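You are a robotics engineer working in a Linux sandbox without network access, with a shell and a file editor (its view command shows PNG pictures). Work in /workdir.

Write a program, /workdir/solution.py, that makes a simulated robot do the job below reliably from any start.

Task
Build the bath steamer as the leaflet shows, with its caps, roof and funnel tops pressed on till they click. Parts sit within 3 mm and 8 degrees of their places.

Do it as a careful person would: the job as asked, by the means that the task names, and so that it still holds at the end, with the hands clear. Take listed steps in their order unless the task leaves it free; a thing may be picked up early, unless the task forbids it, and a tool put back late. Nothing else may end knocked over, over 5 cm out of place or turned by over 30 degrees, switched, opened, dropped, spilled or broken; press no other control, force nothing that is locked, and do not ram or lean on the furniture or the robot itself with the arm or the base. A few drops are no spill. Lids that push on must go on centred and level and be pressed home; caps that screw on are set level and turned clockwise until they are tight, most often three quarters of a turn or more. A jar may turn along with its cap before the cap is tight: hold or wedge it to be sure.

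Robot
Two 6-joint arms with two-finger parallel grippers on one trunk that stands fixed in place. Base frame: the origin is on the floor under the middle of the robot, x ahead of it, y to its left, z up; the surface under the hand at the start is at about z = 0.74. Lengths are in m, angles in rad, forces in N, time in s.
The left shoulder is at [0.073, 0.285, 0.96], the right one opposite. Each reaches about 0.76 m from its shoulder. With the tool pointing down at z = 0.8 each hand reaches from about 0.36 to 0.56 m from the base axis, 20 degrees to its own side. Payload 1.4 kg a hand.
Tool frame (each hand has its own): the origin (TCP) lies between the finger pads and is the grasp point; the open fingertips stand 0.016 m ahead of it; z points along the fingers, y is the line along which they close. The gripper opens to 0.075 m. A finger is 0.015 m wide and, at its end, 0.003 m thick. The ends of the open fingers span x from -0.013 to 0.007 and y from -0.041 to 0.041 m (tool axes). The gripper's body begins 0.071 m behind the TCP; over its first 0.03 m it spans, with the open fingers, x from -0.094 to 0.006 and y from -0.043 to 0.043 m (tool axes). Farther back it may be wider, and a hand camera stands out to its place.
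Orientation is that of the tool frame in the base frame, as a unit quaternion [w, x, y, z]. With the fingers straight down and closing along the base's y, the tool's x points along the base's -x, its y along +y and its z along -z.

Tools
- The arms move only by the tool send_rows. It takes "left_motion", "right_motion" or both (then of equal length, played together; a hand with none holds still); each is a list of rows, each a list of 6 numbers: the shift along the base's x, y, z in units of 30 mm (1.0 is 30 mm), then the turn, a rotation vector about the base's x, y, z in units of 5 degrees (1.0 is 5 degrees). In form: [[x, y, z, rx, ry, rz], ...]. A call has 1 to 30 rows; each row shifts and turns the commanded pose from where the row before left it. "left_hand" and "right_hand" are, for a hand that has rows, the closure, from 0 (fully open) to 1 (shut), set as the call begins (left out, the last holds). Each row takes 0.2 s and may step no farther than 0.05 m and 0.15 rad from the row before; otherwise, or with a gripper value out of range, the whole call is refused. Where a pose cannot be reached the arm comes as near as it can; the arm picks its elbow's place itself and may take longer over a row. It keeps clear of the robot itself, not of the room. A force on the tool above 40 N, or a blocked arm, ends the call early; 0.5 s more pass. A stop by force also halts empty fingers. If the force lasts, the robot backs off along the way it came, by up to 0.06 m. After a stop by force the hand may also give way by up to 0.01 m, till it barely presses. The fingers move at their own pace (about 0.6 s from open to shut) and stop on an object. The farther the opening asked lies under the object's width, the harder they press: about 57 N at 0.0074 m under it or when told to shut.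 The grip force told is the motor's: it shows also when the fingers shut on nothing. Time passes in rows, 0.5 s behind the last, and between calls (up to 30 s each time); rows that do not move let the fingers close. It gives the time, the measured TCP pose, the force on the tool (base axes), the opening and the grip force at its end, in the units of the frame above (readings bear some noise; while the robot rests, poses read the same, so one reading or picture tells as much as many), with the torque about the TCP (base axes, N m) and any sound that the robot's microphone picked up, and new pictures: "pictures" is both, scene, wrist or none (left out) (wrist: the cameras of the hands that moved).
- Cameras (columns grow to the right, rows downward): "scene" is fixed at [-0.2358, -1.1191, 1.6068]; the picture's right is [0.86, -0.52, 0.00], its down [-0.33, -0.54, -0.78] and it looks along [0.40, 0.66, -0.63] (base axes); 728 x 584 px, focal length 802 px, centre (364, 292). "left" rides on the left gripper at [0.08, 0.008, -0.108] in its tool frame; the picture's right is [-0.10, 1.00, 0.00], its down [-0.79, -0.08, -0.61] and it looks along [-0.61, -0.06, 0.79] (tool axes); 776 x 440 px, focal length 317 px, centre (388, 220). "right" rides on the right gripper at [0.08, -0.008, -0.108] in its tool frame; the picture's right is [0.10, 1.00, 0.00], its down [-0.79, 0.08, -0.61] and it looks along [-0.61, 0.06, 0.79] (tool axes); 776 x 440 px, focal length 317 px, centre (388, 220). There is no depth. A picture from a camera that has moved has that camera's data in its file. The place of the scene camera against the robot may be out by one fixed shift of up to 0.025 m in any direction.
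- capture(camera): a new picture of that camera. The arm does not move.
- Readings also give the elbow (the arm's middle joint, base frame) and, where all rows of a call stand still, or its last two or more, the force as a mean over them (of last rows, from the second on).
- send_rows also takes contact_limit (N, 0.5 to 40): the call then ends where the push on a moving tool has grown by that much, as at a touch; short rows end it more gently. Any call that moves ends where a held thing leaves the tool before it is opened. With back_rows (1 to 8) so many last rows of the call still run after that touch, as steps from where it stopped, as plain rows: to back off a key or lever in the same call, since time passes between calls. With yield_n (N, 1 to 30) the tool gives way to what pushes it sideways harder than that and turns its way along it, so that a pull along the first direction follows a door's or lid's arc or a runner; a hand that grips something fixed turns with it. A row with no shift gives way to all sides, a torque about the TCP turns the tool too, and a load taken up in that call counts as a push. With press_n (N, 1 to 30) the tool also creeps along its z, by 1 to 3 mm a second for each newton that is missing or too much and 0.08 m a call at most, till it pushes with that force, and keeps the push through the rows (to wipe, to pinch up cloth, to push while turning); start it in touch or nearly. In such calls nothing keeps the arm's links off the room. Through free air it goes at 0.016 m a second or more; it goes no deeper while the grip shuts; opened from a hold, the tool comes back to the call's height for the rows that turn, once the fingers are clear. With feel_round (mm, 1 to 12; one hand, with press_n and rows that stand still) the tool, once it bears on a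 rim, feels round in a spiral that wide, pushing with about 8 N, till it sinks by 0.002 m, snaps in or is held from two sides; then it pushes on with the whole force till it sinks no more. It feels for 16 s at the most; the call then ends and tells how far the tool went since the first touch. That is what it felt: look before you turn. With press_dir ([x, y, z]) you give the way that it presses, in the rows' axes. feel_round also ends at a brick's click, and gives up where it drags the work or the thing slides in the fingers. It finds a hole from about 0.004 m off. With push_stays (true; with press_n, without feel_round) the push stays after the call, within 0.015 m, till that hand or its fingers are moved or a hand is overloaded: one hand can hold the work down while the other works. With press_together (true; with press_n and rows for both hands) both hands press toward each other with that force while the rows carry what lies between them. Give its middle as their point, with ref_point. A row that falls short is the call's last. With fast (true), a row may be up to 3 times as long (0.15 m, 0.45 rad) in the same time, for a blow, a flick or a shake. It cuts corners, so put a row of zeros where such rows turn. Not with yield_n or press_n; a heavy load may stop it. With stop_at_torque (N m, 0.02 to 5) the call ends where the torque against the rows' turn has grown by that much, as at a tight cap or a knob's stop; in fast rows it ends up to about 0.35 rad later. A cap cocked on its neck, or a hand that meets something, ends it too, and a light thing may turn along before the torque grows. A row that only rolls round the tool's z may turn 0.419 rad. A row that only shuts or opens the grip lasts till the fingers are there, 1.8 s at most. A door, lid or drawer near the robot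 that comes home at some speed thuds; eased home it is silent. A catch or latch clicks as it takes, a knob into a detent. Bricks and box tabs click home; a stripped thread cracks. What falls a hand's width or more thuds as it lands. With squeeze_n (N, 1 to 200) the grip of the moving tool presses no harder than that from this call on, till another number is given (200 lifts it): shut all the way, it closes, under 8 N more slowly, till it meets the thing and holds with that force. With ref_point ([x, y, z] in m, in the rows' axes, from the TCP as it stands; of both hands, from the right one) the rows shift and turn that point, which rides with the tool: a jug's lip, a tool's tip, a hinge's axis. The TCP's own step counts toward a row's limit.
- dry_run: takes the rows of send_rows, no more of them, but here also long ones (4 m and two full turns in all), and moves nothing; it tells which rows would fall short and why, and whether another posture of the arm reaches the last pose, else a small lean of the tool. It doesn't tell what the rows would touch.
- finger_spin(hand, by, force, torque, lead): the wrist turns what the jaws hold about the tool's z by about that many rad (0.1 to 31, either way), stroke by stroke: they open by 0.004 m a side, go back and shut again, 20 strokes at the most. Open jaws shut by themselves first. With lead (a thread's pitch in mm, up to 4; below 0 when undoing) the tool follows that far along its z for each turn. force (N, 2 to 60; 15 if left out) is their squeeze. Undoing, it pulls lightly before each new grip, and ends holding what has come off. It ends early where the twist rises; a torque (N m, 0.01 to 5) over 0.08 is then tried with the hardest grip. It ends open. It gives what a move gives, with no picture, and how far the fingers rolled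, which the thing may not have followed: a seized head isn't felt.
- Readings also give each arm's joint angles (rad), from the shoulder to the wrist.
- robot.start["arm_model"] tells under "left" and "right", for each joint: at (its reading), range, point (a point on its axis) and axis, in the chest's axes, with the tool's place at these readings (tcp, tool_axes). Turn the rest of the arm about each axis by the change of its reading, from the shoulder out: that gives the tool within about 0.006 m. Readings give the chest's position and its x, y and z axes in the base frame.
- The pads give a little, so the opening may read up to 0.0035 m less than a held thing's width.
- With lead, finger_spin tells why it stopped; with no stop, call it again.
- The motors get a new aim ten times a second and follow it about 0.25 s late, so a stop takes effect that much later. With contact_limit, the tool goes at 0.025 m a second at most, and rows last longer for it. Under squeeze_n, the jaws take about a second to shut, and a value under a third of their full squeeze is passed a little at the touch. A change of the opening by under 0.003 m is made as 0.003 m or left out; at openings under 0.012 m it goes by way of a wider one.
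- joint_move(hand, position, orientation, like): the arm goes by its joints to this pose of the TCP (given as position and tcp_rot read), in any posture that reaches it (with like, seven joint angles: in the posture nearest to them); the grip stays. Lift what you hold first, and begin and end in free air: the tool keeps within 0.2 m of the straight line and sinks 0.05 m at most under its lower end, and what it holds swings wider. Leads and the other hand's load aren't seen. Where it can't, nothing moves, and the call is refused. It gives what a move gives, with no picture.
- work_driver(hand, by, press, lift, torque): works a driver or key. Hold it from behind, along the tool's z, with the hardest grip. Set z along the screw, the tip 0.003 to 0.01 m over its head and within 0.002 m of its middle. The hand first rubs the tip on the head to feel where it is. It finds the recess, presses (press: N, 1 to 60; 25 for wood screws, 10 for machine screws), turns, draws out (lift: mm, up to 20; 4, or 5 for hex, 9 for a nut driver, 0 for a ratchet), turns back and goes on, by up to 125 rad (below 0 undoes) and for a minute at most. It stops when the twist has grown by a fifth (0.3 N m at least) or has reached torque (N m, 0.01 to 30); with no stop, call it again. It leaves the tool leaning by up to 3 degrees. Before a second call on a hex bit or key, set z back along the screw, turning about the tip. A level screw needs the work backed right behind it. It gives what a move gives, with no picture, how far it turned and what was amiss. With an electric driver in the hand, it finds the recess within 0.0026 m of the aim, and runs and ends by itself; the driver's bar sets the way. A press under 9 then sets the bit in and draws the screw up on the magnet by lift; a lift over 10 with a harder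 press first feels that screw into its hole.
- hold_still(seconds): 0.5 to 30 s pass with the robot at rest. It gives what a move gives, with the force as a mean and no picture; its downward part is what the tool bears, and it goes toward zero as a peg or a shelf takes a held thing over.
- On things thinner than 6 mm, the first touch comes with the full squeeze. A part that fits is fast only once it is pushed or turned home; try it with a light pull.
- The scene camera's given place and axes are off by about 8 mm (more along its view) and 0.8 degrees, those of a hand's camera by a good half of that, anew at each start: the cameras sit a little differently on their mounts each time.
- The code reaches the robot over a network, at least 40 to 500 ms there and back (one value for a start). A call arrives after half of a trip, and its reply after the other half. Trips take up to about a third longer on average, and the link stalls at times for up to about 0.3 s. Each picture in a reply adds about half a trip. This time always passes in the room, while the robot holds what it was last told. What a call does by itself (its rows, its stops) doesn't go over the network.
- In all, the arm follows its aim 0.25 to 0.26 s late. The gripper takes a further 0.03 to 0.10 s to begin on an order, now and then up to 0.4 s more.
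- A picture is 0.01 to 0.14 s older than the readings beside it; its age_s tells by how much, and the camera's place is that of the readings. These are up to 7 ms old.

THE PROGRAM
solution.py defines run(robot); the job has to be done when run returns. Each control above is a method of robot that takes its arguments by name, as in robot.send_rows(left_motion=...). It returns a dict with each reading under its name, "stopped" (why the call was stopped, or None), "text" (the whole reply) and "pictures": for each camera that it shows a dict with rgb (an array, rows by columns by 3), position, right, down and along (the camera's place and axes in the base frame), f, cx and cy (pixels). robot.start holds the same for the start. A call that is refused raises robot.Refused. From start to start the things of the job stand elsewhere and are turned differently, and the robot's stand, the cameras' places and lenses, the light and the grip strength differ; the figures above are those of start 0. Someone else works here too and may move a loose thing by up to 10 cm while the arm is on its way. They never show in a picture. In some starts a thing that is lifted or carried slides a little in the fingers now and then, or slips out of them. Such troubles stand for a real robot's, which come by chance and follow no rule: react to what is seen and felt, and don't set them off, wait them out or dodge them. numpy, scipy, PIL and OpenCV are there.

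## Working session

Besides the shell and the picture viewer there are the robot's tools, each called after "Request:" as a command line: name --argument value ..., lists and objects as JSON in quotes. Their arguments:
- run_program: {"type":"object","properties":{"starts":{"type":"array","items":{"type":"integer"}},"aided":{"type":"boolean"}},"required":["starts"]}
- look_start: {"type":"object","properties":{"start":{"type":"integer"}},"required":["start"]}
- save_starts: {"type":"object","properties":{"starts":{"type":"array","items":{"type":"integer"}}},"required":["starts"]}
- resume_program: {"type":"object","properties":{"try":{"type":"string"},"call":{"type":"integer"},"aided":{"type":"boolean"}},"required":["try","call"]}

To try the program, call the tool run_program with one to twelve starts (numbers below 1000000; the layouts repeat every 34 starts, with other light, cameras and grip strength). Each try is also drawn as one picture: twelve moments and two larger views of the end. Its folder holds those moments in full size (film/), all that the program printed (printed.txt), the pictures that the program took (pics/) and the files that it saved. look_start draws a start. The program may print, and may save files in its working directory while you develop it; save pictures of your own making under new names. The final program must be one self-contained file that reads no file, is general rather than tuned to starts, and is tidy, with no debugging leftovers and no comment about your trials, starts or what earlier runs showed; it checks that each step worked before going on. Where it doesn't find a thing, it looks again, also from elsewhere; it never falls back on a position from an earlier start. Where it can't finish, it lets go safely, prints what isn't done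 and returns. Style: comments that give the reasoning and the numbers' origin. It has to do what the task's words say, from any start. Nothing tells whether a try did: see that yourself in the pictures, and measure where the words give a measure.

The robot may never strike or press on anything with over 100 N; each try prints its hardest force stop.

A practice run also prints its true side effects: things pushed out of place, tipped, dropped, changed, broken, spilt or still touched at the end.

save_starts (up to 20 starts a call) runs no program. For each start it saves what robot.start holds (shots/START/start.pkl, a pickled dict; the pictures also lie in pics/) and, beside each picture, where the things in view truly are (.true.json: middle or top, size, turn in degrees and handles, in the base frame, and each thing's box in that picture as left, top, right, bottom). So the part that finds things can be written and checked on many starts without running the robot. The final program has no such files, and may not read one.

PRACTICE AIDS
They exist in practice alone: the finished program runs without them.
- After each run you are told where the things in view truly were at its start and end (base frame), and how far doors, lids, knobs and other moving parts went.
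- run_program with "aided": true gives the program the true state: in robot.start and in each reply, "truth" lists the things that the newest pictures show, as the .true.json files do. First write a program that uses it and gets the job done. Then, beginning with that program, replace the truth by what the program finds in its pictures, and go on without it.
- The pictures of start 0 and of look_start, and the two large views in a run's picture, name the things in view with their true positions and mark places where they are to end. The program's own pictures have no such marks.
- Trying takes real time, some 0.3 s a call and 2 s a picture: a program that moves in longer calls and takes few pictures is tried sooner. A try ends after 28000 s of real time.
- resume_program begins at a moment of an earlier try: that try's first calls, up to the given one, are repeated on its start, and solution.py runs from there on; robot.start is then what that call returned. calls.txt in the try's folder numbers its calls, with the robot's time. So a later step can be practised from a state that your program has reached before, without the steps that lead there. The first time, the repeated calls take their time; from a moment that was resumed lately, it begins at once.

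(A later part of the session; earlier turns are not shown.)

```bash
cd /workdir && cat src/a_geom.py src/b_models.py
```

```text
import collections
import contextlib
import functools
import itertools

import cv2
import numpy as np
from scipy.spatial import ConvexHull
from scipy.spatial.transform import Rotation

MM = 1e-3
DEG = np.pi / 180
TABLE_Z = 0.74
UP = np.array([0.0, 0.0, 1.0])
inv = np.linalg.inv
norm = np.linalg.norm


# ---------------------------------------------------------------- poses (4 x 4)

def pose(position=(0, 0, 0), rotation=None):
    out = np.eye(4)
    out[:3, 3] = position
    if rotation is not None:
        out[:3, :3] = rotation
    return out


def rot(vector):
    return cv2.Rodrigues(np.array(vector, float))[0]


def rotvec(rotation):
    return Rotation.from_matrix(rotation[:3, :3]).as_rotvec()


def upright(x, y, yaw=0.0, z=TABLE_Z):
    return pose((x, y, z), rot(UP * yaw))


def yaw_of(frame):
    return np.arctan2(frame[1, 0], frame[0, 0])


def apply(frame, points):
    return np.asarray(points) @ frame[:3, :3].T + frame[:3, 3]


def nudged(frame, step):
    """The frame shifted by step[:3] and turned about its own origin by step[3:]."""
    return pose(frame[:3, 3] + step[:3], rot(step[3:]) @ frame[:3, :3])


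def gap(frame, origin):
    """The step that nudges origin onto frame."""
    return np.r_[frame[:3, 3] - origin[:3, 3], rotvec(frame[:3, :3] @ origin[:3, :3].T)]


def shifted(frame, vector):
    return pose(frame[:3, 3] + vector, frame[:3, :3])


def wrap(angle, period=2 * np.pi):
    return (angle + period / 2) % period - period / 2


# ---------------------------------------------------------------- shapes

TABLE, RED, BLUE, YELLOW, GREEN, WHITE, BLACK, ORANGE, TAN, GREY = range(10)


class Solid:
    """A convex piece of one colour, from its corners in mm. A thin 'hollow'
    solid stands for the dark mouth of a hole; a 'vague' one hides what lies
    behind it but is too rough a likeness to measure by."""

    def __init__(self, corners, colour, hollow=False, vague=False):
        self.corners = np.asarray(corners, float) * MM
        self.colour, self.hollow, self.vague = colour, hollow, vague
        hull = ConvexHull(self.corners)
        faces = hull.equations
        self.planes = faces[np.unique(faces.round(4), axis=0, return_index=True)[1]]
        edges = [(*np.delete(hull.simplices[i], k), i, j)
                 for i, near in enumerate(hull.neighbors) for k, j in enumerate(near)
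                 if j > i and faces[i, :3] @ faces[j, :3] < 0.99999]
        # Edges are cut into short pieces, so that those outside a picture can be left out.
        pieces = [(ends, faces[[i, j]]) for a, b, i, j in edges for ends in itertools.pairwise(
            np.linspace(*self.corners[[a, b]], 2 + int(norm(self.corners[a] - self.corners[b]) / (12 * MM))))]
        self.edges, self.sides = map(np.array, zip(*pieces))
        self.sharp = (self.sides[:, 0, :3] * self.sides[:, 1, :3]).sum(1) < np.cos(60 * DEG)
        self.centre = (self.corners.min(0) + self.corners.max(0)) / 2
        self.radius = norm(self.corners - self.centre, axis=1).max()


def lathe(profile, x=0.0, y=0.0, sides=28):
    """Corners of an upright round body from its (radius, height) profile."""
    turn = np.arange(sides) * 2 * np.pi / sides
    grow = 1 + (np.pi / sides) ** 2 / 3      # gives the polygon the circle's mean radius
    return np.array([(x + grow * r * np.cos(a), y + grow * r * np.sin(a), z)
                     for r, z in profile for a in turn])


def box(xs, ys, zs):
    return np.array(list(itertools.product(xs, ys, zs)), float)


def rounded(corners, radius):
    """Corners of a body grown by a radius, which rounds its edges."""
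    ball = box(*[(-1, 0, 1)] * 3)
    ball = ball[ball.any(1)]
    ball *= 1.03 * radius / norm(ball, axis=1)[:, None]
    return (np.asarray(corners, float)[:, None] + ball).reshape(-1, 3)


def cast(bodies, eye, rays):
    """First hit of each ray on (solids, pose) bodies: depth in ray lengths,
    running number of the solid (-1 for none), its colour and its normal."""
    depth = np.full(len(rays), np.inf)
    which = np.full(len(rays), -1)
    colour = np.full(len(rays), TABLE)
    normal = np.tile(UP, (len(rays), 1))
    lengths = (rays ** 2).sum(1)
    number = itertools.count()
    for solids, frame in bodies:
        start, ways = apply(inv(frame), eye), rays @ frame[:3, :3]
        for solid, index in zip(solids, number):
            to_centre = solid.centre - start
            near = np.flatnonzero(to_centre @ to_centre - (ways @ to_centre) ** 2 / lengths
                                  < solid.radius ** 2)
            if not len(near):
                continue
            slope = ways[near] @ solid.planes[:, :3].T + 1e-12
            reach = -(solid.planes[:, :3] @ start + solid.planes[:, 3]) / slope
            entry = np.where(slope < 0, reach, -np.inf)
            first = entry.max(1)
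            hit = (first < np.where(slope > 0, reach, np.inf).min(1)) & (0 < first) & (first < depth[near])
            near = near[hit]
            depth[near], which[near], colour[near] = first[hit], index, solid.colour
            normal[near] = 0 if solid.hollow else solid.planes[entry[hit].argmax(1), :3] @ frame[:3, :3].T
    return depth, which, colour, normal


# ---------------------------------------------------------------- the kit
# All sizes are in mm and were measured by fitting these shapes to close-up
# pictures. A part's origin is the middle of its foot (the wheel's, of its axle;
# the deck's, between its holes), and x points to the bow.

MAIN_DECK = 36.0
PINS, PIN_TOP = (-53.1, -3.1), 132.8                    # aft, fore
POST_X, POST_Y, POST_TOP = -151.2, 38.0, 52.9
SOCKETS, SOCKET_TOP = ((133.3, 0.0), (92.1, 23.0), (92.1, -23.0)), 45.1    # bow, port, starboard
AFT_STUD, FORE_STUD = (-63.1, 6.1, 26.9), (67.0, 7.9, 19.5)               # x, radius, top


def mouth(radius, z, colour, x=0.0, y=0.0):
    return Solid(lathe([(radius, z - 0.1), (radius, z + 0.1)], x, y), colour, hollow=True)


def hull_shape():
    side = np.array([(-116.9, 48.6), (77.2, 48.6), (111.8, 41.7), (141.3, 26.0), (162.8, 5.4)])
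    plan = np.r_[side, side * (1, -1)]
    solids = [Solid(rounded([(x, y, z) for x, y in plan for z in (32.0, MAIN_DECK - 1.2)], 1.2), TAN),
              Solid([(x, y, 30.8) for x, y in plan] + [(0.93 * x - 4, 0.85 * y, 0) for x, y in plan],
                    BLUE, vague=True)]
    for s in (-1, 1):
        solids.append(Solid(rounded(box((-161.8, -115.1), (s * 28.4, s * 47.7), (20.2, 28.3)), 2), BLUE))
        for k in (-1, 1):      # the two prongs of a post, with a slot of 7 mm between
            solids.append(Solid([(POST_X + k * r * np.cos(a), s * POST_Y + r * np.sin(a), z)
                                 for r, z in ((7.9, 30.3), (7.9, POST_TOP - 1), (6.9, POST_TOP))
                                 for a in np.linspace(-1, 1, 11) * np.arccos(3.5 / r)], BLUE))
    for x in PINS:
        solids.append(Solid(lathe([(3.9, MAIN_DECK), (3.9, PIN_TOP - 2), (2.4, PIN_TOP)], x), WHITE))
    for x, y in SOCKETS:
        solids += [Solid(lathe([(13.7, MAIN_DECK), (13.7, SOCKET_TOP)], x, y), TAN),
                   mouth(10.6, SOCKET_TOP, TAN, x, y)]
    return solids


def wheel_shape():
    solids = [Solid(box((3, 27.5), (-20, 20), (-1, 1)) @ rot((0, (k + 0.5) * np.pi / 4, 0)), RED)
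              for k in range(8)]
    for radius, start, end, colour in ((18.9, 20, 22.1, RED), (4.3, 22.1, 28.9, YELLOW), (2.8, 28.9, 44.8, YELLOW)):
        solids += [Solid(lathe([(radius, s * start), (radius, s * end)])[:, [0, 2, 1]], colour) for s in (-1, 1)]
    return solids


def slab_shape(ends, half_width, height, hole, colour, studs=()):
    return ([Solid(box(ends, (-half_width, half_width), (0, height)), colour)]
            + [mouth(hole, z, colour, x) for x in (-25, 25) for z in (0, height)]
            + [Solid(lathe([(r, height), (r, top - 1.5), (r - 1.5, top)], x), colour) for x, r, top in studs])


def ring_shape(colour):
    return [Solid(lathe([(12.3, 0), (12.3, 15.3), (11.8, 15.8)]), colour),
            mouth(4.9, 15.8, colour), mouth(4.9, 0, colour)]


def figure_shape(coat, hat):
    head = [(8.4 * np.cos(a), 35.5 + 8.4 * np.sin(a)) for a in np.linspace(-1, 0.7, 6)]
    return [Solid(lathe([(8.7, 0), (9.7, 1), (9.7, 23.4), (6.4, 29.8)]), coat), Solid(lathe(head), TAN),
            Solid(lathe([(7.4, 40.2), (9.4, 44.4), (9.4, 45.4), (5.6, 46.4)]), hat)]


SHAPES = {
    "hull": hull_shape(),
    "deck": slab_shape((-82.9, 89.9), 28.9, 8.6, 4.6, GREEN, (AFT_STUD, FORE_STUD)),
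    "saloon": slab_shape((-80, 80), 26, 29.4, 4.4, WHITE),
    "wheel": wheel_shape(),
    "roof": [Solid(lathe([(20.9, 0), (20.9, 8.8), (12.5, 12.4), (3.1, 14)]), RED), mouth(14.5, 0, RED)],
    "wheelhouse": [Solid(lathe([(18, 0), (18, 27.7)]), YELLOW),
                   Solid(lathe([(13.9, 27.7), (13.9, 32.8), (12.4, 34.3)]), YELLOW), mouth(8.7, 0, YELLOW)],
    "mast": [Solid(lathe([(8.8, 0), (9.8, 1), (9.8, 24.1), (3.2, 27.8)]), WHITE),
             Solid(lathe([(3.2, 27.8), (3.2, 94.8), (1.7, 96.3)]), WHITE),
             Solid([(x, y, z) for x, z in ((-3.2, 73.3), (-3.2, 92.9), (-32.6, 83.1)) for y in (-0.5, 0.5)], RED)],
    "sailor": figure_shape(GREEN, YELLOW),
    "captain": figure_shape(BLACK, WHITE),
    "lifebuoy": [Solid(lathe([(11 + 4.7 * np.cos(a), 4.8 + 4.8 * np.sin(a))
                              for a in np.linspace(-1.57, 1.57, 7)]), ORANGE)],
    "red ring": ring_shape(RED),
    "blue ring": ring_shape(BLUE),
    "white ring": ring_shape(WHITE),
    "funnel top": [Solid(lathe([(12.3, 0), (12.3, 13.2)]), BLACK), Solid(lathe([(14.4, 13.2), (14.4, 15.8)]), BLACK)],
    "cap": [Solid(lathe([(11.3, 0), (11.3, 9.6), (9.4, 11.5)]), YELLOW), mouth(8.5, 0, YELLOW)],
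}
ROUND = set(SHAPES) - {"hull", "deck", "saloon", "wheel", "mast"}


# ---------------------------------------------------------------- the robot

SIDES = {"left": 1, "right": -1}
OPEN = 0.0755
# The hand cameras on their mounts as the robot's description gives them.
MOUNTS = {side: pose((0.0798, s * 0.0078, -0.1077), Rotation.from_matrix(
    [[-s * 0.0972, -0.7871, -0.6091], [0.9953, -s * 0.077, -s * 0.0594], [0, -0.612, 0.7909]]).as_matrix())
    for side, s in SIDES.items()}
# The fingers as their own camera sees them: (tool x, outward from the pad, tool z).
KNUCKLE = [(8, 0.3, -14), (-23.7, 0.3, -4.7), (6.2, 7.1, -12.6), (-27, 5, -14)]
TIP = KNUCKLE + [(4.8, 0, 15.6), (-6.2, 0, 15.5), (5.6, 2.5, 15.2), (-7, 1.6, 15), (5, 0, 11), (5, 3, 11)]
ROOTS = {1: KNUCKLE + [(12, 2.5, -70), (-70.9, 3.6, -56.9), (-61, 18, -66), (6.9, 22, -50.4), (2.8, 25.6, -67.4)],
         -1: KNUCKLE + [(12, 1.7, -66), (-70.9, 3.6, -56.9), (-61, 18, -66), (5.4, 25.2, -61.6), (7, 23.7, -54.6)]}
SLIDES = {1: box((-20, 15), (-42, 24), (-90, -66)), -1: box((-40, 10), (0, 22), (-90, -68.5))}
FINGERS = {(side, s * k): [Solid(np.array(corners) * (1, s * k, 1), GREY, vague=vague) for corners, vague in (
    (TIP, False), (ROOTS[k], False), (SLIDES[k], True), (box((-96, -50), (2, 20), (-76, -64)), True))]
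    for side, s in SIDES.items() for k in (1, -1)}
# Plate, wrist, camera and its stalk, from scene pictures.
PALMS = {side: [Solid(corners, GREY, vague=True) for corners in (
    box((-94, 6), (-45, 45), (-104, -72)), lathe([(31, -104), (31, -215)], -44, sides=12),
    apply(mount, box((-14, 14), (-14, 14), (-24, 0)) * MM) / MM, box((-20, 80), (-12, 12), (-132, -114)))]
    for side, mount in MOUNTS.items()}

# Links and joint ranges of robot.start["arm_model"]. The elbow is straight at 0.24 rad
# and is kept away from that, where the arm loses a direction and friction reads as
# a great force. The wrist is kept 0.1 rad from its stop, as its true angle is only estimated.
UPPER_ARM, FOREARM, WRIST_LINK, TOOL_LINK = 0.264, (-0.06, 0.0, 0.245), 0.074, (0.044, 0.0, 0.1663)
LOWEST = np.array([-2.58, -1.536, 0.5, -1.47, 0.035, -2.059])
HIGHEST = np.array([3.02, 2.059, 3.054, 1.47, 3.107, 2.059])


def hand_bodies(side, opening, tool=np.eye(4)):
    return ([(FINGERS[side, k], tool @ pose((0, k * opening / 2, 0))) for k in (1, -1)]
            + [(PALMS[side], tool)])


def shoulder(side):
    return np.array([0.06, 0.3 * SIDES[side], 0.96])


def chain(side, joints):
    """The tool's pose, and the place and axis of each joint."""
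    s = -SIDES[side]
    links = (shoulder(side), (0.02, 0, 0), (0, 0, UPPER_ARM), FOREARM, (0, 0, WRIST_LINK), (0, 0, 0))
    axes = np.array([(0, 0, s), (0, 1, 0), (0, 1, 0), (0, 1, 0), (s, 0, 0), (0, 0, s)], float)
    frame, places = np.eye(4), np.zeros((6, 3))
    for i, angle in enumerate(joints - (0, 0, 0, 0, np.pi / 2, 0)):
        frame = frame @ pose(links[i], rot(axes[i] * angle))
        places[i], axes[i] = frame[:3, 3], frame[:3, :3] @ axes[i]
    return frame @ pose(TOOL_LINK), places, axes


def joints_for(side, tools):
    """Joint angles for one tool pose or many. Beyond reach the elbow comes out
    straight, which is outside its allowed range."""
    s = -SIDES[side]
    x, y, z = np.moveaxis(tools[..., :3, 3] - tools[..., :3, :3] @ TOOL_LINK - shoulder(side), -1, 0)
    swing = np.arctan2(y, x)
    cos, sin = np.cos(swing)[..., None], np.sin(swing)[..., None]
    ahead = cos * tools[..., 0, :3] + sin * tools[..., 1, :3]
    aside = cos * tools[..., 1, :3] - sin * tools[..., 0, :3]
    pitch = np.arctan2(ahead[..., 2], tools[..., 2, 2]) % (2 * np.pi)
    out, up = np.hypot(x, y) - 0.02 - WRIST_LINK * np.sin(pitch), z - WRIST_LINK * np.cos(pitch)
    fore = norm(FOREARM)
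    bend = np.arccos(np.clip((out ** 2 + up ** 2 - UPPER_ARM ** 2 - fore ** 2) / (2 * UPPER_ARM * fore), -1, 1))
    lean = np.arctan2(out, up) - np.arctan2(fore * np.sin(bend), UPPER_ARM + fore * np.cos(bend))
    elbow = bend - np.arctan2(FOREARM[0], FOREARM[2])
    return np.stack([s * swing, lean, elbow, pitch - lean - elbow, np.arccos(np.clip(s * aside[..., 2], -1, 1)),
                     s * np.arctan2(aside[..., 0], aside[..., 1])], -1)


def hand_pose(position, heading, tilt):
    """Fingers down, closing level, and then tilted forward toward the heading."""
    return pose(position, rot(UP * heading) @ rot((0, np.pi - tilt, 0)))
```

```bash
cd /workdir && cat src/c_view.py
```

```text
# ---------------------------------------------------------------- pictures

# Colours as log(R/G), log(B/G) and log brightness, each less the table's, which
# takes out exposure and cast. Per colour, measured on the parts: the mean, the
# direction (degrees) in which light and shade spread its tint, and the spread
# along that direction, across it and in brightness.
PAINTS = np.array([
    (0.00, 0.00, -0.05, -70, 0.035, 0.014, 0.25),      # TABLE
    (0.64, -0.08, -0.52, -5, 0.130, 0.060, 0.30),      # RED
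    (-0.17, 0.33, -0.40, -52, 0.090, 0.035, 0.28),     # BLUE
    (0.16, -0.60, -0.15, -83, 0.130, 0.035, 0.25),     # YELLOW
    (-0.29, -0.31, -0.32, 42, 0.080, 0.040, 0.25),     # GREEN
    (0.07, 0.02, 0.12, -70, 0.045, 0.018, 0.20),       # WHITE
    (0.08, -0.03, -0.85, -70, 0.045, 0.025, 0.17),     # BLACK
    (0.42, -0.36, -0.22, -62, 0.100, 0.035, 0.25),     # ORANGE
    (0.17, -0.14, 0.03, -55, 0.040, 0.018, 0.20),      # TAN
    (0.09, -0.02, -0.60, -70, 0.045, 0.020, 0.20)])    # GREY
GAMMA = 2.2


def tints(rgb):
    red, green, blue = np.moveaxis(np.log(rgb + 10), -1, 0)
    return np.stack([red - green, blue - green, (red + green + blue) / 3], -1)


class View:
    """One picture with the pose of its camera (x right, y down, z along)."""

    def __init__(self, picture, frame):
        self.frame, self.f = frame, picture["f"]
        self.centre = np.array([picture["cx"], picture["cy"]]) - 0.5
        # A lens blurs in linear light, so only there does an edge stay in its place.
        self.light = cv2.GaussianBlur((picture["rgb"].astype(np.float32) / 255) ** GAMMA, (0, 0), 0.8)
        self.rgb = 255 * self.light ** (1 / GAMMA)
        self.size = np.array(self.rgb.shape[1::-1])
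        self.table = self.table_tint()
        self.painted = None

    def rays(self, pixels):
        flat = (np.reshape(pixels, (-1, 2)) - self.centre) / self.f
        return np.c_[flat, np.ones(len(flat))] @ self.frame[:3, :3].T

    def local(self, points):
        return (points - self.frame[:3, 3]) @ self.frame[:3, :3]

    def project(self, points):
        local = self.local(points)
        return local[..., :2] / np.maximum(local[..., 2:], 5 * MM) * self.f + self.centre

    def ground(self, pixels, z=TABLE_Z):
        rays, eye = self.rays(pixels), self.frame[:3, 3]
        return eye + rays * ((z - eye[2]) / np.minimum(rays[:, 2], -1e-3))[:, None]

    def shows(self, pixels, margin=0):
        return ((pixels >= margin) & (pixels <= self.size - 1 - margin)).all(-1)

    def table_tint(self):
        """The commonest tint on the table's plane, greener ones counting for more."""
        pixels = box(range(0, self.size[0], 4), range(0, self.size[1], 4), [0])[:, :2].astype(int)
        spots = self.ground(pixels)
        tint = tints(self.rgb[pixels[:, 1], pixels[:, 0]])
        pink = tint[:, 0] + 0.35 * tint[:, 1]
        weight = np.exp(-pink / 0.035) * (pink > -0.17) * np.exp(2 * tint[:, 2])
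        weight *= 0.01 + ((abs(spots[:, 0] - 0.5) < 0.3) & (abs(spots[:, 1] + 0.15) < 0.6))
        counts, reds, blues = np.histogram2d(*tint[:, :2].T, 80, [(-0.4, 0.4), (-0.5, 0.3)], weights=weight)
        i, j = np.unravel_index(cv2.GaussianBlur(counts, (0, 0), 1.5).argmax(), counts.shape)
        return np.median(tint[np.hypot(tint[:, 0] - reds[i] - 0.005, tint[:, 1] - blues[j] - 0.005) < 0.04], 0)

    def odds(self, rgb):
        """For each RGB value the probability of each colour."""
        tint = (tints(rgb) - self.table)[..., None, :] - PAINTS[:, :3].astype(np.float32)
        cos, sin = np.cos(PAINTS[:, 3] * DEG), np.sin(PAINTS[:, 3] * DEG)
        far = (((tint[..., 0] * cos + tint[..., 1] * sin) / PAINTS[:, 4]) ** 2
               + ((tint[..., 1] * cos - tint[..., 0] * sin) / PAINTS[:, 5]) ** 2
               + (tint[..., 2] / PAINTS[:, 6]) ** 2)
        like = (1 + far / 6) ** -4 / PAINTS[:, 4:].prod(1) ** 0.5
        like /= like.sum(-1, keepdims=True)
        like[..., BLACK] = like[..., GREY] = like[..., BLACK] + like[..., GREY]    # too alike to tell
        return like.astype(np.float32)

    @property
    def colours(self):
        if self.painted is None:
            self.painted = self.odds(self.rgb)
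        return self.painted

    def outline(self, bodies, others, spacing=3.0):
        """Points on the edges of the bodies that this camera should see."""
        eye = self.frame[:3, 3]
        found, number = [], itertools.count()
        for solids, frame in bodies:
            start = apply(inv(frame), eye)
            for solid, index in zip(solids, number):
                facing = solid.sides[..., :3] @ start + solid.sides[..., 3] > 0
                ends = apply(frame, solid.edges[(facing[:, 0] != facing[:, 1]) | (facing.all(1) & solid.sharp)])
                ends = ends[(self.local(ends)[..., 2] > 0.015).all(1) & self.shows(self.project(ends)).any(1)]
                if solid.vague or not len(ends):
                    continue
                seen = self.project(ends)
                way = seen[:, 1] - seen[:, 0]
                length = norm(way, axis=1) + 1e-9
                run = np.cumsum(length)
                marks = np.arange(spacing / 2, run[-1], max(spacing, run[-1] / 400))
                on = np.searchsorted(run, marks)
                share = ((run[on] - marks) / length[on])[:, None]
                across = way[on, ::-1] * (1, -1) / length[on, None]
                inside = self.project(apply(frame, solid.corners.mean(0)))
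                across *= np.sign(((seen[on, 0] - inside) * across).sum(1) + 1e-9)[:, None]
                found.append(np.c_[ends[on, 0] * share + ends[on, 1] * (1 - share), across, np.full(len(on), index)])
        found = np.concatenate(found) if found else np.zeros((0, 6))
        found = found[self.shows(self.project(found[:, :3]), 4)]
        points, across, index = found[:, :3], found[:, 3:5], found[:, 5]
        probes = self.project(points) + across * np.array([-2.0, -0.7, 0.7, 2.5])[:, None, None]
        depth, which, colour, normal = (a.reshape(4, len(points), *a.shape[1:]) for a in
                                        cast(list(bodies) + list(others), eye, self.rays(probes)))
        bare = (which[1] == index) & ((depth[2] > self.local(points)[:, 2] - 2 * MM) | (which[2] == index))
        # Where one colour meets itself, only shading shows the edge: tops are
        # brighter than walls, and walls brighter than holes.
        light = normal[..., 2] + normal.any(-1)
        same = colour[1] == colour[2]
        dark = np.isin(colour[1:3], (BLACK, GREY)).all(0)
        keep = (bare & ~dark & (colour[0] == colour[1]) & (colour[2] == colour[3])
                & (~same | (abs(light[1] - light[2]) > 0.6)))
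        return points[keep], across[keep], colour[1, keep], colour[2, keep], np.sign(light[2] - light[1])[keep]

    def trace(self, outline, reach):
        """Where the picture shows each outline point's edge, and how surely (0 to 1)."""
        points, across, inner, outer, brighter = outline
        steps = np.arange(-reach - 3, reach + 3.1, 0.5)
        start = self.project(points)
        line = (start[:, None] + steps[:, None] * across[:, None]).astype(np.float32)
        aside = (across[:, None, ::-1] * (1, -1)).astype(np.float32)
        light = sum(cv2.remap(self.light, line + k * aside, None, cv2.INTER_CUBIC,
                              borderMode=cv2.BORDER_REPLICATE) for k in (-1, 0, 1)).clip(0.003) / 3
        rgb = 255 * light ** (1 / GAMMA)
        rows = np.arange(len(points))
        odds = self.odds(rgb)
        odds[..., ORANGE] += odds[..., WHITE]      # the lifebuoy has white bands
        odds[..., WHITE] += 0.7 * odds[..., GREY]  # and white looks grey in deep shade
        own, other = odds[rows, :, inner], odds[rows, :, outer]
        same = (inner == outer)[:, None]
        change = (light[:, 2:] - light[:, :-2])[:, 4:-4]
        grey = change.mean(2)
        # Brightness counts little beside tint, as shadows change it too.
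        contrast = np.where(same, (0.5 * grey * brighter[:, None]).clip(0),
                            np.hypot(norm(change - grey[..., None], axis=2), 0.5 * grey))
        before, peak, after = contrast[:, :-2], contrast[:, 1:-1], contrast[:, 2:]
        within = (own[:, :-12] + own[:, 2:-10]) / 2
        beyond = (other[:, 12:] + other[:, 10:-2]) / 2
        fits = np.where(same, 0.6 * beyond * within.clip(0.4), within * (0.75 * beyond + 0.25 * (1 - own[:, 12:])))
        # Glare and shade can change a colour past knowing, but the step across
        # the edge still goes the right way.
        tint = tints(rgb) * (1, 1, 0.35)
        step, due = tint[:, 11:-1] - tint[:, 1:-11], (PAINTS[outer] - PAINTS[inner])[:, None, :3] * (1, 1, 0.35)
        agrees = (step * due).sum(2) / (norm(step, axis=2) * norm(due, axis=2) + 1e-3)
        fits = np.maximum(fits, 0.5 * agrees.clip(0) ** 2)
        levels = peak * (rgb.mean(2) / light.mean(2))[:, 6:-6] / GAMMA
        sure = np.sqrt(fits.clip(0)) * levels ** 2 / (levels ** 2 + 4) * ((peak >= before) & (peak > after))
        best = (sure * levels ** 0.25 * np.exp(-0.5 * (steps[6:-6] / reach) ** 2)).argmax(1)
        before, peak, after = before[rows, best], peak[rows, best], after[rows, best]
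        offset = steps[6 + best] + 0.25 * ((after - before) / (2 * peak - before - after + 1e-9)).clip(-1, 1)
        return start + across * offset[:, None], sure[rows, best] * (sure[rows, best] > 0.15)

    def support(self, bodies, others):
        """The number of outline points that the picture bears out, less what chance gives."""
        outline = self.outline(bodies, others)
        if not len(outline[0]):
            return 0.0
        seen, sure = self.trace(outline, 2)
        return (sure * (norm(seen - self.project(outline[0]), axis=1) < 1.3) - 0.25).sum()

    def slide(self, outline, span):
        """The shift in pixels that best lays an outline on the picture's colours."""
        points, across, inner, outer, _ = (a[outline[2] != outline[3]][::1 + len(a) // 300] for a in outline)
        steps = np.arange(-span, span + 1, 2)
        shifts = box(steps, steps, [0])[:, :2]
        score = -0.05 * (norm(shifts, axis=1) / span) ** 2
        odds = []
        for side, colour in ((-2.5, inner), (3, outer), (3, inner)):
            at = (self.project(points) + side * across + shifts[:, None]).round().astype(int).clip(0, self.size - 1)
            odds.append(self.colours[at[..., 1], at[..., 0], colour])
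        score += (odds[0] * (odds[1] + 0.5 * (1 - odds[2]))).sum(1) / max(len(points), 1)
        return shifts[score.argmax()]

    def fit(self, bodies, frame, others, prior, span=0, reaches=(6, 3, 2)):
        """Move the bodies, given in a frame, until their edges lie on the picture's.

        prior is the information matrix of that frame as given; span is how many
        pixels off it may be. Gives the new frame, the share of the outline that
        was found, the information that the picture itself holds, and the number
        of edge points that it bears out, less what chance gives.
        """
        now = frame
        for reach in ([None] if span else []) + list(reaches):
            outline = self.outline([(solids, now @ place) for solids, place in bodies], others)
            points, across = outline[:2]
            if len(points) < 8:
                return Fit(frame, 0.0, np.zeros((6, 6)), 0)
            if reach is None:
                seen, sure = self.project(points) + self.slide(outline, span), np.full(len(points), 2 / len(points))
            else:
                seen, sure = self.trace(outline, reach)
            own = apply(inv(now), points)
            for slack in (np.inf,) * 3 if reach is None else np.geomspace(reach, max(0.5, reach / 6), 5):
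                points = apply(now, own)
                miss = ((seen - self.project(points)) * across).sum(1)
                local = self.local(points)
                pull = np.c_[across, -(across * local[:, :2]).sum(1) / local[:, 2]] * self.f / local[:, 2:]
                pull = pull @ self.frame[:3, :3].T
                slopes = np.c_[pull, np.cross(points - now[:3, 3], pull)]
                # Each point counts as good to 1 px only, since neighbours err alike.
                weight = sure / (1 + (miss / slack) ** 2)
                info = slopes.T * weight @ slopes
                now = nudged(now, np.linalg.solve(info + prior, slopes.T * weight @ miss - prior @ gap(now, frame)))
        hits = sure / (1 + (miss / 1.3) ** 4)
        plain = outline[2] != outline[3]
        self.last = (self.project(points), seen, sure, miss, across, outline)  #DEV
        return Fit(now, hits[plain].sum() / max(plain.sum(), 8), info, (hits - 0.3).sum())


Fit = collections.namedtuple("Fit", "frame share info support")


def belief(shift, turn, axes=np.eye(3)):
    """Information matrix from spreads in mm and degrees along the given axes."""
    spread = np.r_[np.ones(3) * shift * MM, np.ones(3) * turn * DEG]
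    axes = np.kron(np.eye(2), axes)
    return axes / spread ** 2 @ axes.T
```

```bash
cd /workdir && cat src/d_world.py
```

```text
# ---------------------------------------------------------------- where things are

KIT = ("hull", "deck", "saloon", "wheel", "roof", "wheelhouse", "mast", "sailor", "captain", "lifebuoy",
       *2 * ("red ring", "blue ring", "white ring", "funnel top", "cap"))
# The table as a grid of 1 cm cells.
CELL, CORNER, GRID = 0.01, np.array([-0.2, -1.0]), (130, 180)
CELLS = box(*(CORNER[i] + CELL * np.arange(GRID[i]) for i in (0, 1)), [TABLE_Z])
FOUND, ABSENT = 0.5, 0.3       # share of its outline that a picture shows of a thing that is there, or isn't


def lever(arm):
    """Turns a rigid body's step at one point into its step at that point plus arm."""
    out = np.eye(6)
    out[:3, 3:] = np.cross(np.eye(3), arm).T
    return out


class Thing:
    def __init__(self, kind, slot):
        self.kind, self.solids, self.slot = kind, SHAPES[kind], slot
        self.frame = None      # None while it is not found or is in a hand
        self.seat = None       # its step in the leaflet, once it is on the steamer
        self.berth = None      # and then its pose in the hull's frame
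        self.last = None       # where it was when it went missing
        self.doubts = 0        # pictures in a row that should have shown it and didn't
        self.votes = 0.0       # for its lying this way round

    def __repr__(self):
        return self.kind


class World:
    """A Kalman filter over the poses of all things and the errors of both arms.

    An arm's readings are off by degrees, but repeatably so. Its 24 numbers are
    offsets of its joints, of its base and of its tool, which leave about 0.5 mm
    and 0.2 degrees unexplained, and that rest, which fades as the arm moves on.
    """
    ARM_SPREAD = np.r_[np.array([1.2, 1.2, 1.2, 2.0, 2.0, 3.0]) * DEG,
                       [8 * MM] * 3, [0.8 * DEG] * 3, [2.5 * MM] * 3, [0.3 * DEG] * 3,
                       [0.7 * MM] * 3, [0.2 * DEG] * 3]
    PIVOT = (0.27, 0.0, 0.0)       # from the shoulder to where the readings err least

    def __init__(self):
        self.slots = {"left": slice(0, 24), "right": slice(24, 48)}
        self.errors = {side: np.zeros(24) for side in SIDES}
        self.looked = {side: np.eye(4) for side in SIDES}
        self.things = [Thing(kind, slice(48 + 6 * i, 54 + 6 * i)) for i, kind in enumerate(KIT)]
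        self.hull = self.things[0]
        self.failed = []       # (side, tool pose) of tries that went wrong
        self.start_over()

    def start_over(self):
        """Keep the estimates but forget how sure they were."""
        self.spread = np.diag(np.r_[self.ARM_SPREAD, self.ARM_SPREAD, np.zeros(6 * len(KIT))] ** 2)
        self.bare = np.zeros(len(CELLS), bool)
        for thing in self.known():
            self.put(thing, thing.frame)

    def known(self, but=None):
        return [thing for thing in self.things if thing.frame is not None and thing is not but]

    def bodies(self, but=None):
        return [(thing.solids, thing.frame) for thing in self.known(but)]

    def steamer(self):
        return [thing for thing in self.known() if thing.seat or thing is self.hull]

    def offsets(self, side):
        """An arm's errors as joint angles, a pose before the arm and a pose behind it."""
        joints, base, own, rest = self.errors[side].reshape(4, 6)
        pivot = pose(shoulder(side) + self.PIVOT)
        return joints, nudged(pivot, base) @ inv(pivot), nudged(pose(), own + rest)

    def tool(self, side, read):
        """The true pose of a tool that reads so, and its slopes by the arm's errors."""
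        joints, before, behind = self.offsets(side)
        tool, places, axes = chain(side, joints_for(side, read) + joints)
        own = np.kron(np.eye(2), tool[:3, :3])
        return before @ tool @ behind, np.c_[np.c_[np.cross(axes, tool[:3, 3] - places), axes].T,
                                             lever(tool[:3, 3] - shoulder(side) - self.PIVOT), own, own]

    def joints(self, side, tools):
        """What the joints read when the tool truly has these poses."""
        joints, before, behind = self.offsets(side)
        return joints_for(side, inv(before) @ tools @ inv(behind)) - joints

    def leeway(self, side, tools):
        """How far, in rad, the tightest joint is from the end of its range, as read or in truth."""
        joints = np.array([self.joints(side, tools), joints_for(side, tools)])
        return np.minimum(joints - LOWEST, HIGHEST - joints).min((0, -1))

    def reading(self, side, tool):
        return chain(side, self.joints(side, tool))[0]

    def put(self, thing, frame):
        """Set a thing's pose anew, or with None take it off the map. The hull takes its parts along."""
        thing.frame, thing.doubts, thing.votes = frame, 0, 0.0
        self.spread[thing.slot] = self.spread[:, thing.slot] = 0
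        if frame is not None and thing.seat:
            follows = lever(frame[:3, 3] - self.hull.frame[:3, 3])
            self.spread[thing.slot] = follows @ self.spread[self.hull.slot]
            self.spread[:, thing.slot] = self.spread[:, self.hull.slot] @ follows.T
        if frame is not None:
            self.spread[thing.slot, thing.slot] += inv(freedom(thing))
        for part in self.things:
            if part.seat and thing is self.hull:
                self.put(part, None if frame is None else frame @ part.berth)

    def lose(self, thing):
        log("lost", thing)  #DEV
        thing.last = thing.frame
        self.put(thing, None)

    def loosen(self, things, prior):
        """Allow that these things have moved as one body."""
        ways = np.zeros((len(self.spread), 6))
        for thing in things:
            ways[thing.slot] = lever(thing.frame[:3, 3] - things[0].frame[:3, 3])
        self.spread += ways @ inv(prior) @ ways.T

    def arrive(self, side, read):
        step = gap(read, self.looked[side])
        kept = 0.97 * np.exp(-norm(step[:3]) / 0.15 - norm(step[3:]) / 0.5)
        rest = slice(self.slots[side].stop - 6, self.slots[side].stop)
        self.looked[side] = read
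        self.errors[side][-6:] *= kept
        self.spread[rest] *= kept
        self.spread[:, rest] *= kept
        self.distrust(side, np.sqrt(1 - kept ** 2))

    def distrust(self, side, times):
        rest = slice(self.slots[side].stop - 6, self.slots[side].stop)
        self.spread[rest, rest] += np.diag((times * self.ARM_SPREAD[-6:]) ** 2)

    def update(self, slopes, info, pull):
        """Take in a measurement of slopes @ state, given in information form."""
        shared = self.spread @ slopes.T
        # No fit is truer than the shapes are, about 0.15 mm.
        gain = shared @ inv(np.eye(6) + info @ (slopes @ shared + inv(belief(0.15, 0.1))))
        step = gain @ pull
        self.spread -= gain @ info @ shared.T
        self.spread = (self.spread + self.spread.T) / 2
        for side in SIDES:
            self.errors[side] += step[self.slots[side]]
        for thing in self.known():
            thing.frame = nudged(thing.frame, step[thing.slot])


def rests(kind):
    """The poses in which a part can lie on the table, its upright one first."""
    over, aside, along = (np.pi, 0, 0), (np.pi / 2, 0, 0), (0, np.pi / 2, 0)
    turns = {"deck": (), "hull": (), "wheel": (), "roof": (over,), "saloon": (aside,),
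             "mast": (aside, np.negative(aside)), "cap": (over, along), "funnel top": (over, along),
             "wheelhouse": (over, along)}.get(kind, (along,))
    corners = np.concatenate([solid.corners for solid in SHAPES[kind] if not solid.hollow])
    return [pose((0, 0, -(corners @ rot(turn)[2]).min()), rot(turn)) for turn in ((0, 0, 0), *turns)]


def freedom(thing):
    """What is known of a thing just from its being in its seat or on the table; the wheel may also roll."""
    rolls = thing.kind == "wheel"
    axes = thing.frame[:3, :3] if rolls else np.eye(3)
    shift, yaw = (0.6, 1 if thing.kind in ("wheel", "saloon", "deck") else 5) if thing.seat else ((30, 30, 0.3), 15)
    return belief(shift, (0.3, 8 if rolls else 0.3, yaw), axes)


class Look:
    """One picture from a hand, and what it tells about the world."""

    def __init__(self, world, side, picture, mount, opening):
        self.world, self.side, self.mount, self.opening = world, side, mount, opening
        axes = Rotation.from_matrix(np.c_[picture["right"], picture["down"], picture["along"]])
        self.read = pose(picture["position"], axes.as_matrix()) @ inv(MOUNTS[side])
        world.arrive(side, self.read)
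        self.view = View(picture, world.tool(side, self.read)[0] @ mount)
        self.load, self.seen = [], set()
        self.aim()

    def aim(self):
        self.tool, self.slopes = self.world.tool(self.side, self.read)
        self.view.frame = self.tool @ self.mount

    def others(self, thing=None):
        return (hand_bodies(self.side, self.opening, self.tool) + self.world.bodies(thing)
                + [(solids, self.tool @ place) for solids, place in self.load])

    def exposed(self, thing):
        """How much of a thing's outline (0 to 1) nothing should hide."""
        body = [(thing.solids, thing.frame)]
        corners = apply(thing.frame, np.concatenate([solid.corners for solid in thing.solids]))
        within = self.view.shows(self.view.project(corners), 4).mean()
        if not within or norm(self.view.local(thing.frame[:3, 3])) > 0.6:
            return 0.0
        alone, among = (self.view.outline(body, others, 5.0) for others in ([], self.others(thing)))
        return within * len(among[0]) / max(len(alone[0]), 8)

    def relation(self, thing):
        """Slopes of a thing's pose against the camera by the filter's state."""
        slopes = np.zeros((6, len(self.world.spread)))
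        slopes[:, thing.slot] = np.eye(6)
        slopes[:, self.world.slots[self.side]] = -lever(thing.frame[:3, 3] - self.tool[:3, 3]) @ self.slopes
        return slopes

    def match(self, thing, span=0, reaches=(5, 3, 2)):
        """Fit a thing near where it is believed to be; gives the fit and its pull."""
        slopes = self.relation(thing)
        prior = inv(slopes @ self.world.spread @ slopes.T + inv(belief((3, 3, 0.3), (0.3, 0.3, 3))))
        fit = self.view.fit([(thing.solids, np.eye(4))], thing.frame, self.others(thing), prior, span, reaches)
        return fit, (fit.info + prior) @ gap(fit.frame, thing.frame)

    def accept(self, thing, fit, pull):
        slopes = self.relation(thing)
        step = gap(fit.frame, thing.frame)
        if step @ inv(slopes @ self.world.spread @ slopes.T + inv(belief(0.4, (0.5, 0.5, 30)))) @ step > 16:
            # Four spreads off: the thing has been shifted, or the arm errs more than usual here.
            self.world.loosen(self.world.steamer() if thing is self.world.hull else [thing], 10 * freedom(thing))
            self.world.distrust(self.side, norm(step[:3]) / (2 * MM))
            log("shifted", thing, step * K6)  #DEV
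        self.world.update(slopes, fit.info, pull)
        self.seen.add(thing)
        thing.doubts = 0
        self.aim()

    def tell_ends(self, deck, frame):
        """Only holes and studs tell the deck's ends apart, so every picture gets a vote."""
        turn = upright(2 * deck.solids[0].centre[0], 0, np.pi, 0)
        others = self.others(deck) + [(deck.solids[:1], frame)]
        deck.votes += np.subtract(*(self.view.support([(deck.solids[1:], f)], others) for f in (frame, frame @ turn)))
        log("deck votes", deck.votes)  #DEV
        if deck.votes < 0:
            deck.frame, deck.votes = deck.frame @ turn, -deck.votes

    def follow(self):
        """Measure every known thing that is in view."""
        for thing in self.world.known():
            exposed = self.exposed(thing)
            if exposed < (0.08 if thing.kind in ("hull", "deck", "saloon") else 0.4):
                continue
            fit, pull = self.match(thing)
            if fit.share < 0.7:
                fit, pull = max((fit, pull), self.match(thing, 24, (8, 5, 3, 2)), key=lambda m: m[0].share)
            note(self, thing, fit, exposed)  #DEV
            if fit.share > FOUND:
                self.accept(thing, fit, pull)
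                if thing.kind == "deck" and not thing.seat:
                    self.tell_ends(thing, fit.frame)
            elif (fit.share < ABSENT and fit.support < 0 and norm(self.view.local(thing.frame[:3, 3])) < 0.42
                  and exposed > (0.2 if thing is self.world.hull else 0.65)):
                thing.doubts += 1
        pixels = self.view.project(CELLS)
        shown = np.flatnonzero(self.view.shows(pixels) & (norm(self.view.local(CELLS), axis=1) < 0.75))
        table = cv2.erode(cv2.blur(self.view.colours[..., TABLE], (3, 3)), np.ones((3, 3)))
        self.world.bare[shown] |= table[tuple(pixels[shown, ::-1].round().astype(int).T)] > 0.7

    def silhouette(self, bodies):
        mask = np.zeros(self.view.size[::-1], np.uint8)
        for solids, frame in bodies:
            for solid in solids:
                corners = apply(frame, solid.corners)
                if self.view.local(corners)[:, 2].min() > 5 * MM:
                    cv2.fillConvexPoly(mask, cv2.convexHull(self.view.project(corners).round().astype(np.int32)), 1)
        return mask

    def guesses(self, kind, free, fallen):
        """Poses in which a part would make one of the patches of its main colour, best first."""
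        view, colour = self.view, SHAPES[kind][0].colour
        corners = np.concatenate([solid.corners for solid in SHAPES[kind] if solid.colour == colour])
        middle = (corners.min(0) + corners.max(0)) / 2
        mask = cv2.morphologyEx(np.uint8(view.colours[..., colour] > 0.5) * free, cv2.MORPH_OPEN, np.ones((3, 3)))
        mask = cv2.morphologyEx(mask, cv2.MORPH_CLOSE, np.ones((15, 15) if kind == "lifebuoy" else (5, 5)))
        found = []
        for contour in cv2.findContours(mask, cv2.RETR_LIST, cv2.CHAIN_APPROX_SIMPLE)[0]:
            patch = cv2.convexHull(contour).astype(np.float32)
            area, centre = moments(patch)
            local = view.local(view.ground(centre, TABLE_Z + 0.015)[0])
            width = np.sqrt(area) * local[2] / view.f
            if area < 60 or norm(local) > 0.55 or not 0.1 < width / np.ptp(corners, axis=0).max() < 1.6:
                continue
            for number, rest in enumerate(rests(kind)[:None if fallen else 1]):
                tries = []
                level = TABLE_Z + apply(rest, middle)[2]
                for yaw in np.arange(0, 1 if kind in ROUND and abs(rest[2, 2]) > 0.9 else 360, 10) * DEG:
                    frame = upright(*view.ground(centre, level)[0, :2], yaw) @ rest
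                    for _ in range(3):
                        shape = cv2.convexHull(view.project(apply(frame, corners)).astype(np.float32))
                        own, own_centre = moments(shape)
                        frame = shifted(frame, np.subtract(*view.ground([centre, own_centre], level)))
                    both = cv2.intersectConvexConvex(patch, shape)[0]
                    tries.append((both / (area + own - both), frame))
                peaks = [t for i, t in enumerate(tries) if tries[i - 1][0] <= t[0] >= tries[(i + 1) % len(tries)][0]]
                found += [(*t, number) for t in sorted(peaks, key=lambda t: -t[0])[:4] if t[0] > 0.55]
        return sorted(found, key=lambda t: -t[0])[:8]

    def discover(self, wanted, fallen, least):
        """Look for missing things in whatever the known ones don't explain."""
        for thing in wanted:
            free = 1 - cv2.dilate(self.silhouette(self.others()), np.ones((5, 5)))
            tries = []
            for overlap, frame, rest in self.guesses(thing.kind, free, fallen):
                self.world.put(thing, frame)
                fit, pull = self.match(thing, 0, (10, 6, 3, 2))
                if fit.share * overlap ** 0.5 > least:       # an upright part is likelier than a fallen one
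                    tries.append((fit.support * fit.share * overlap * (0.8 if rest else 1), frame, fit, pull))
                note(self, thing, fit, -overlap)  #DEV
                self.world.put(thing, None)
            if tries:
                _, frame, fit, pull = max(tries, key=lambda t: t[0])
                self.world.put(thing, frame)
                log("found", thing, fit.share, frame[:3, 3] * 1e3, frame[2, 2])  #DEV
                self.accept(thing, fit, pull)


def moments(polygon):
    """Area and centre of a polygon."""
    m = cv2.moments(polygon)
    return m["m00"], np.array([m["m10"], m["m01"]]) / (m["m00"] + 1e-9)
```

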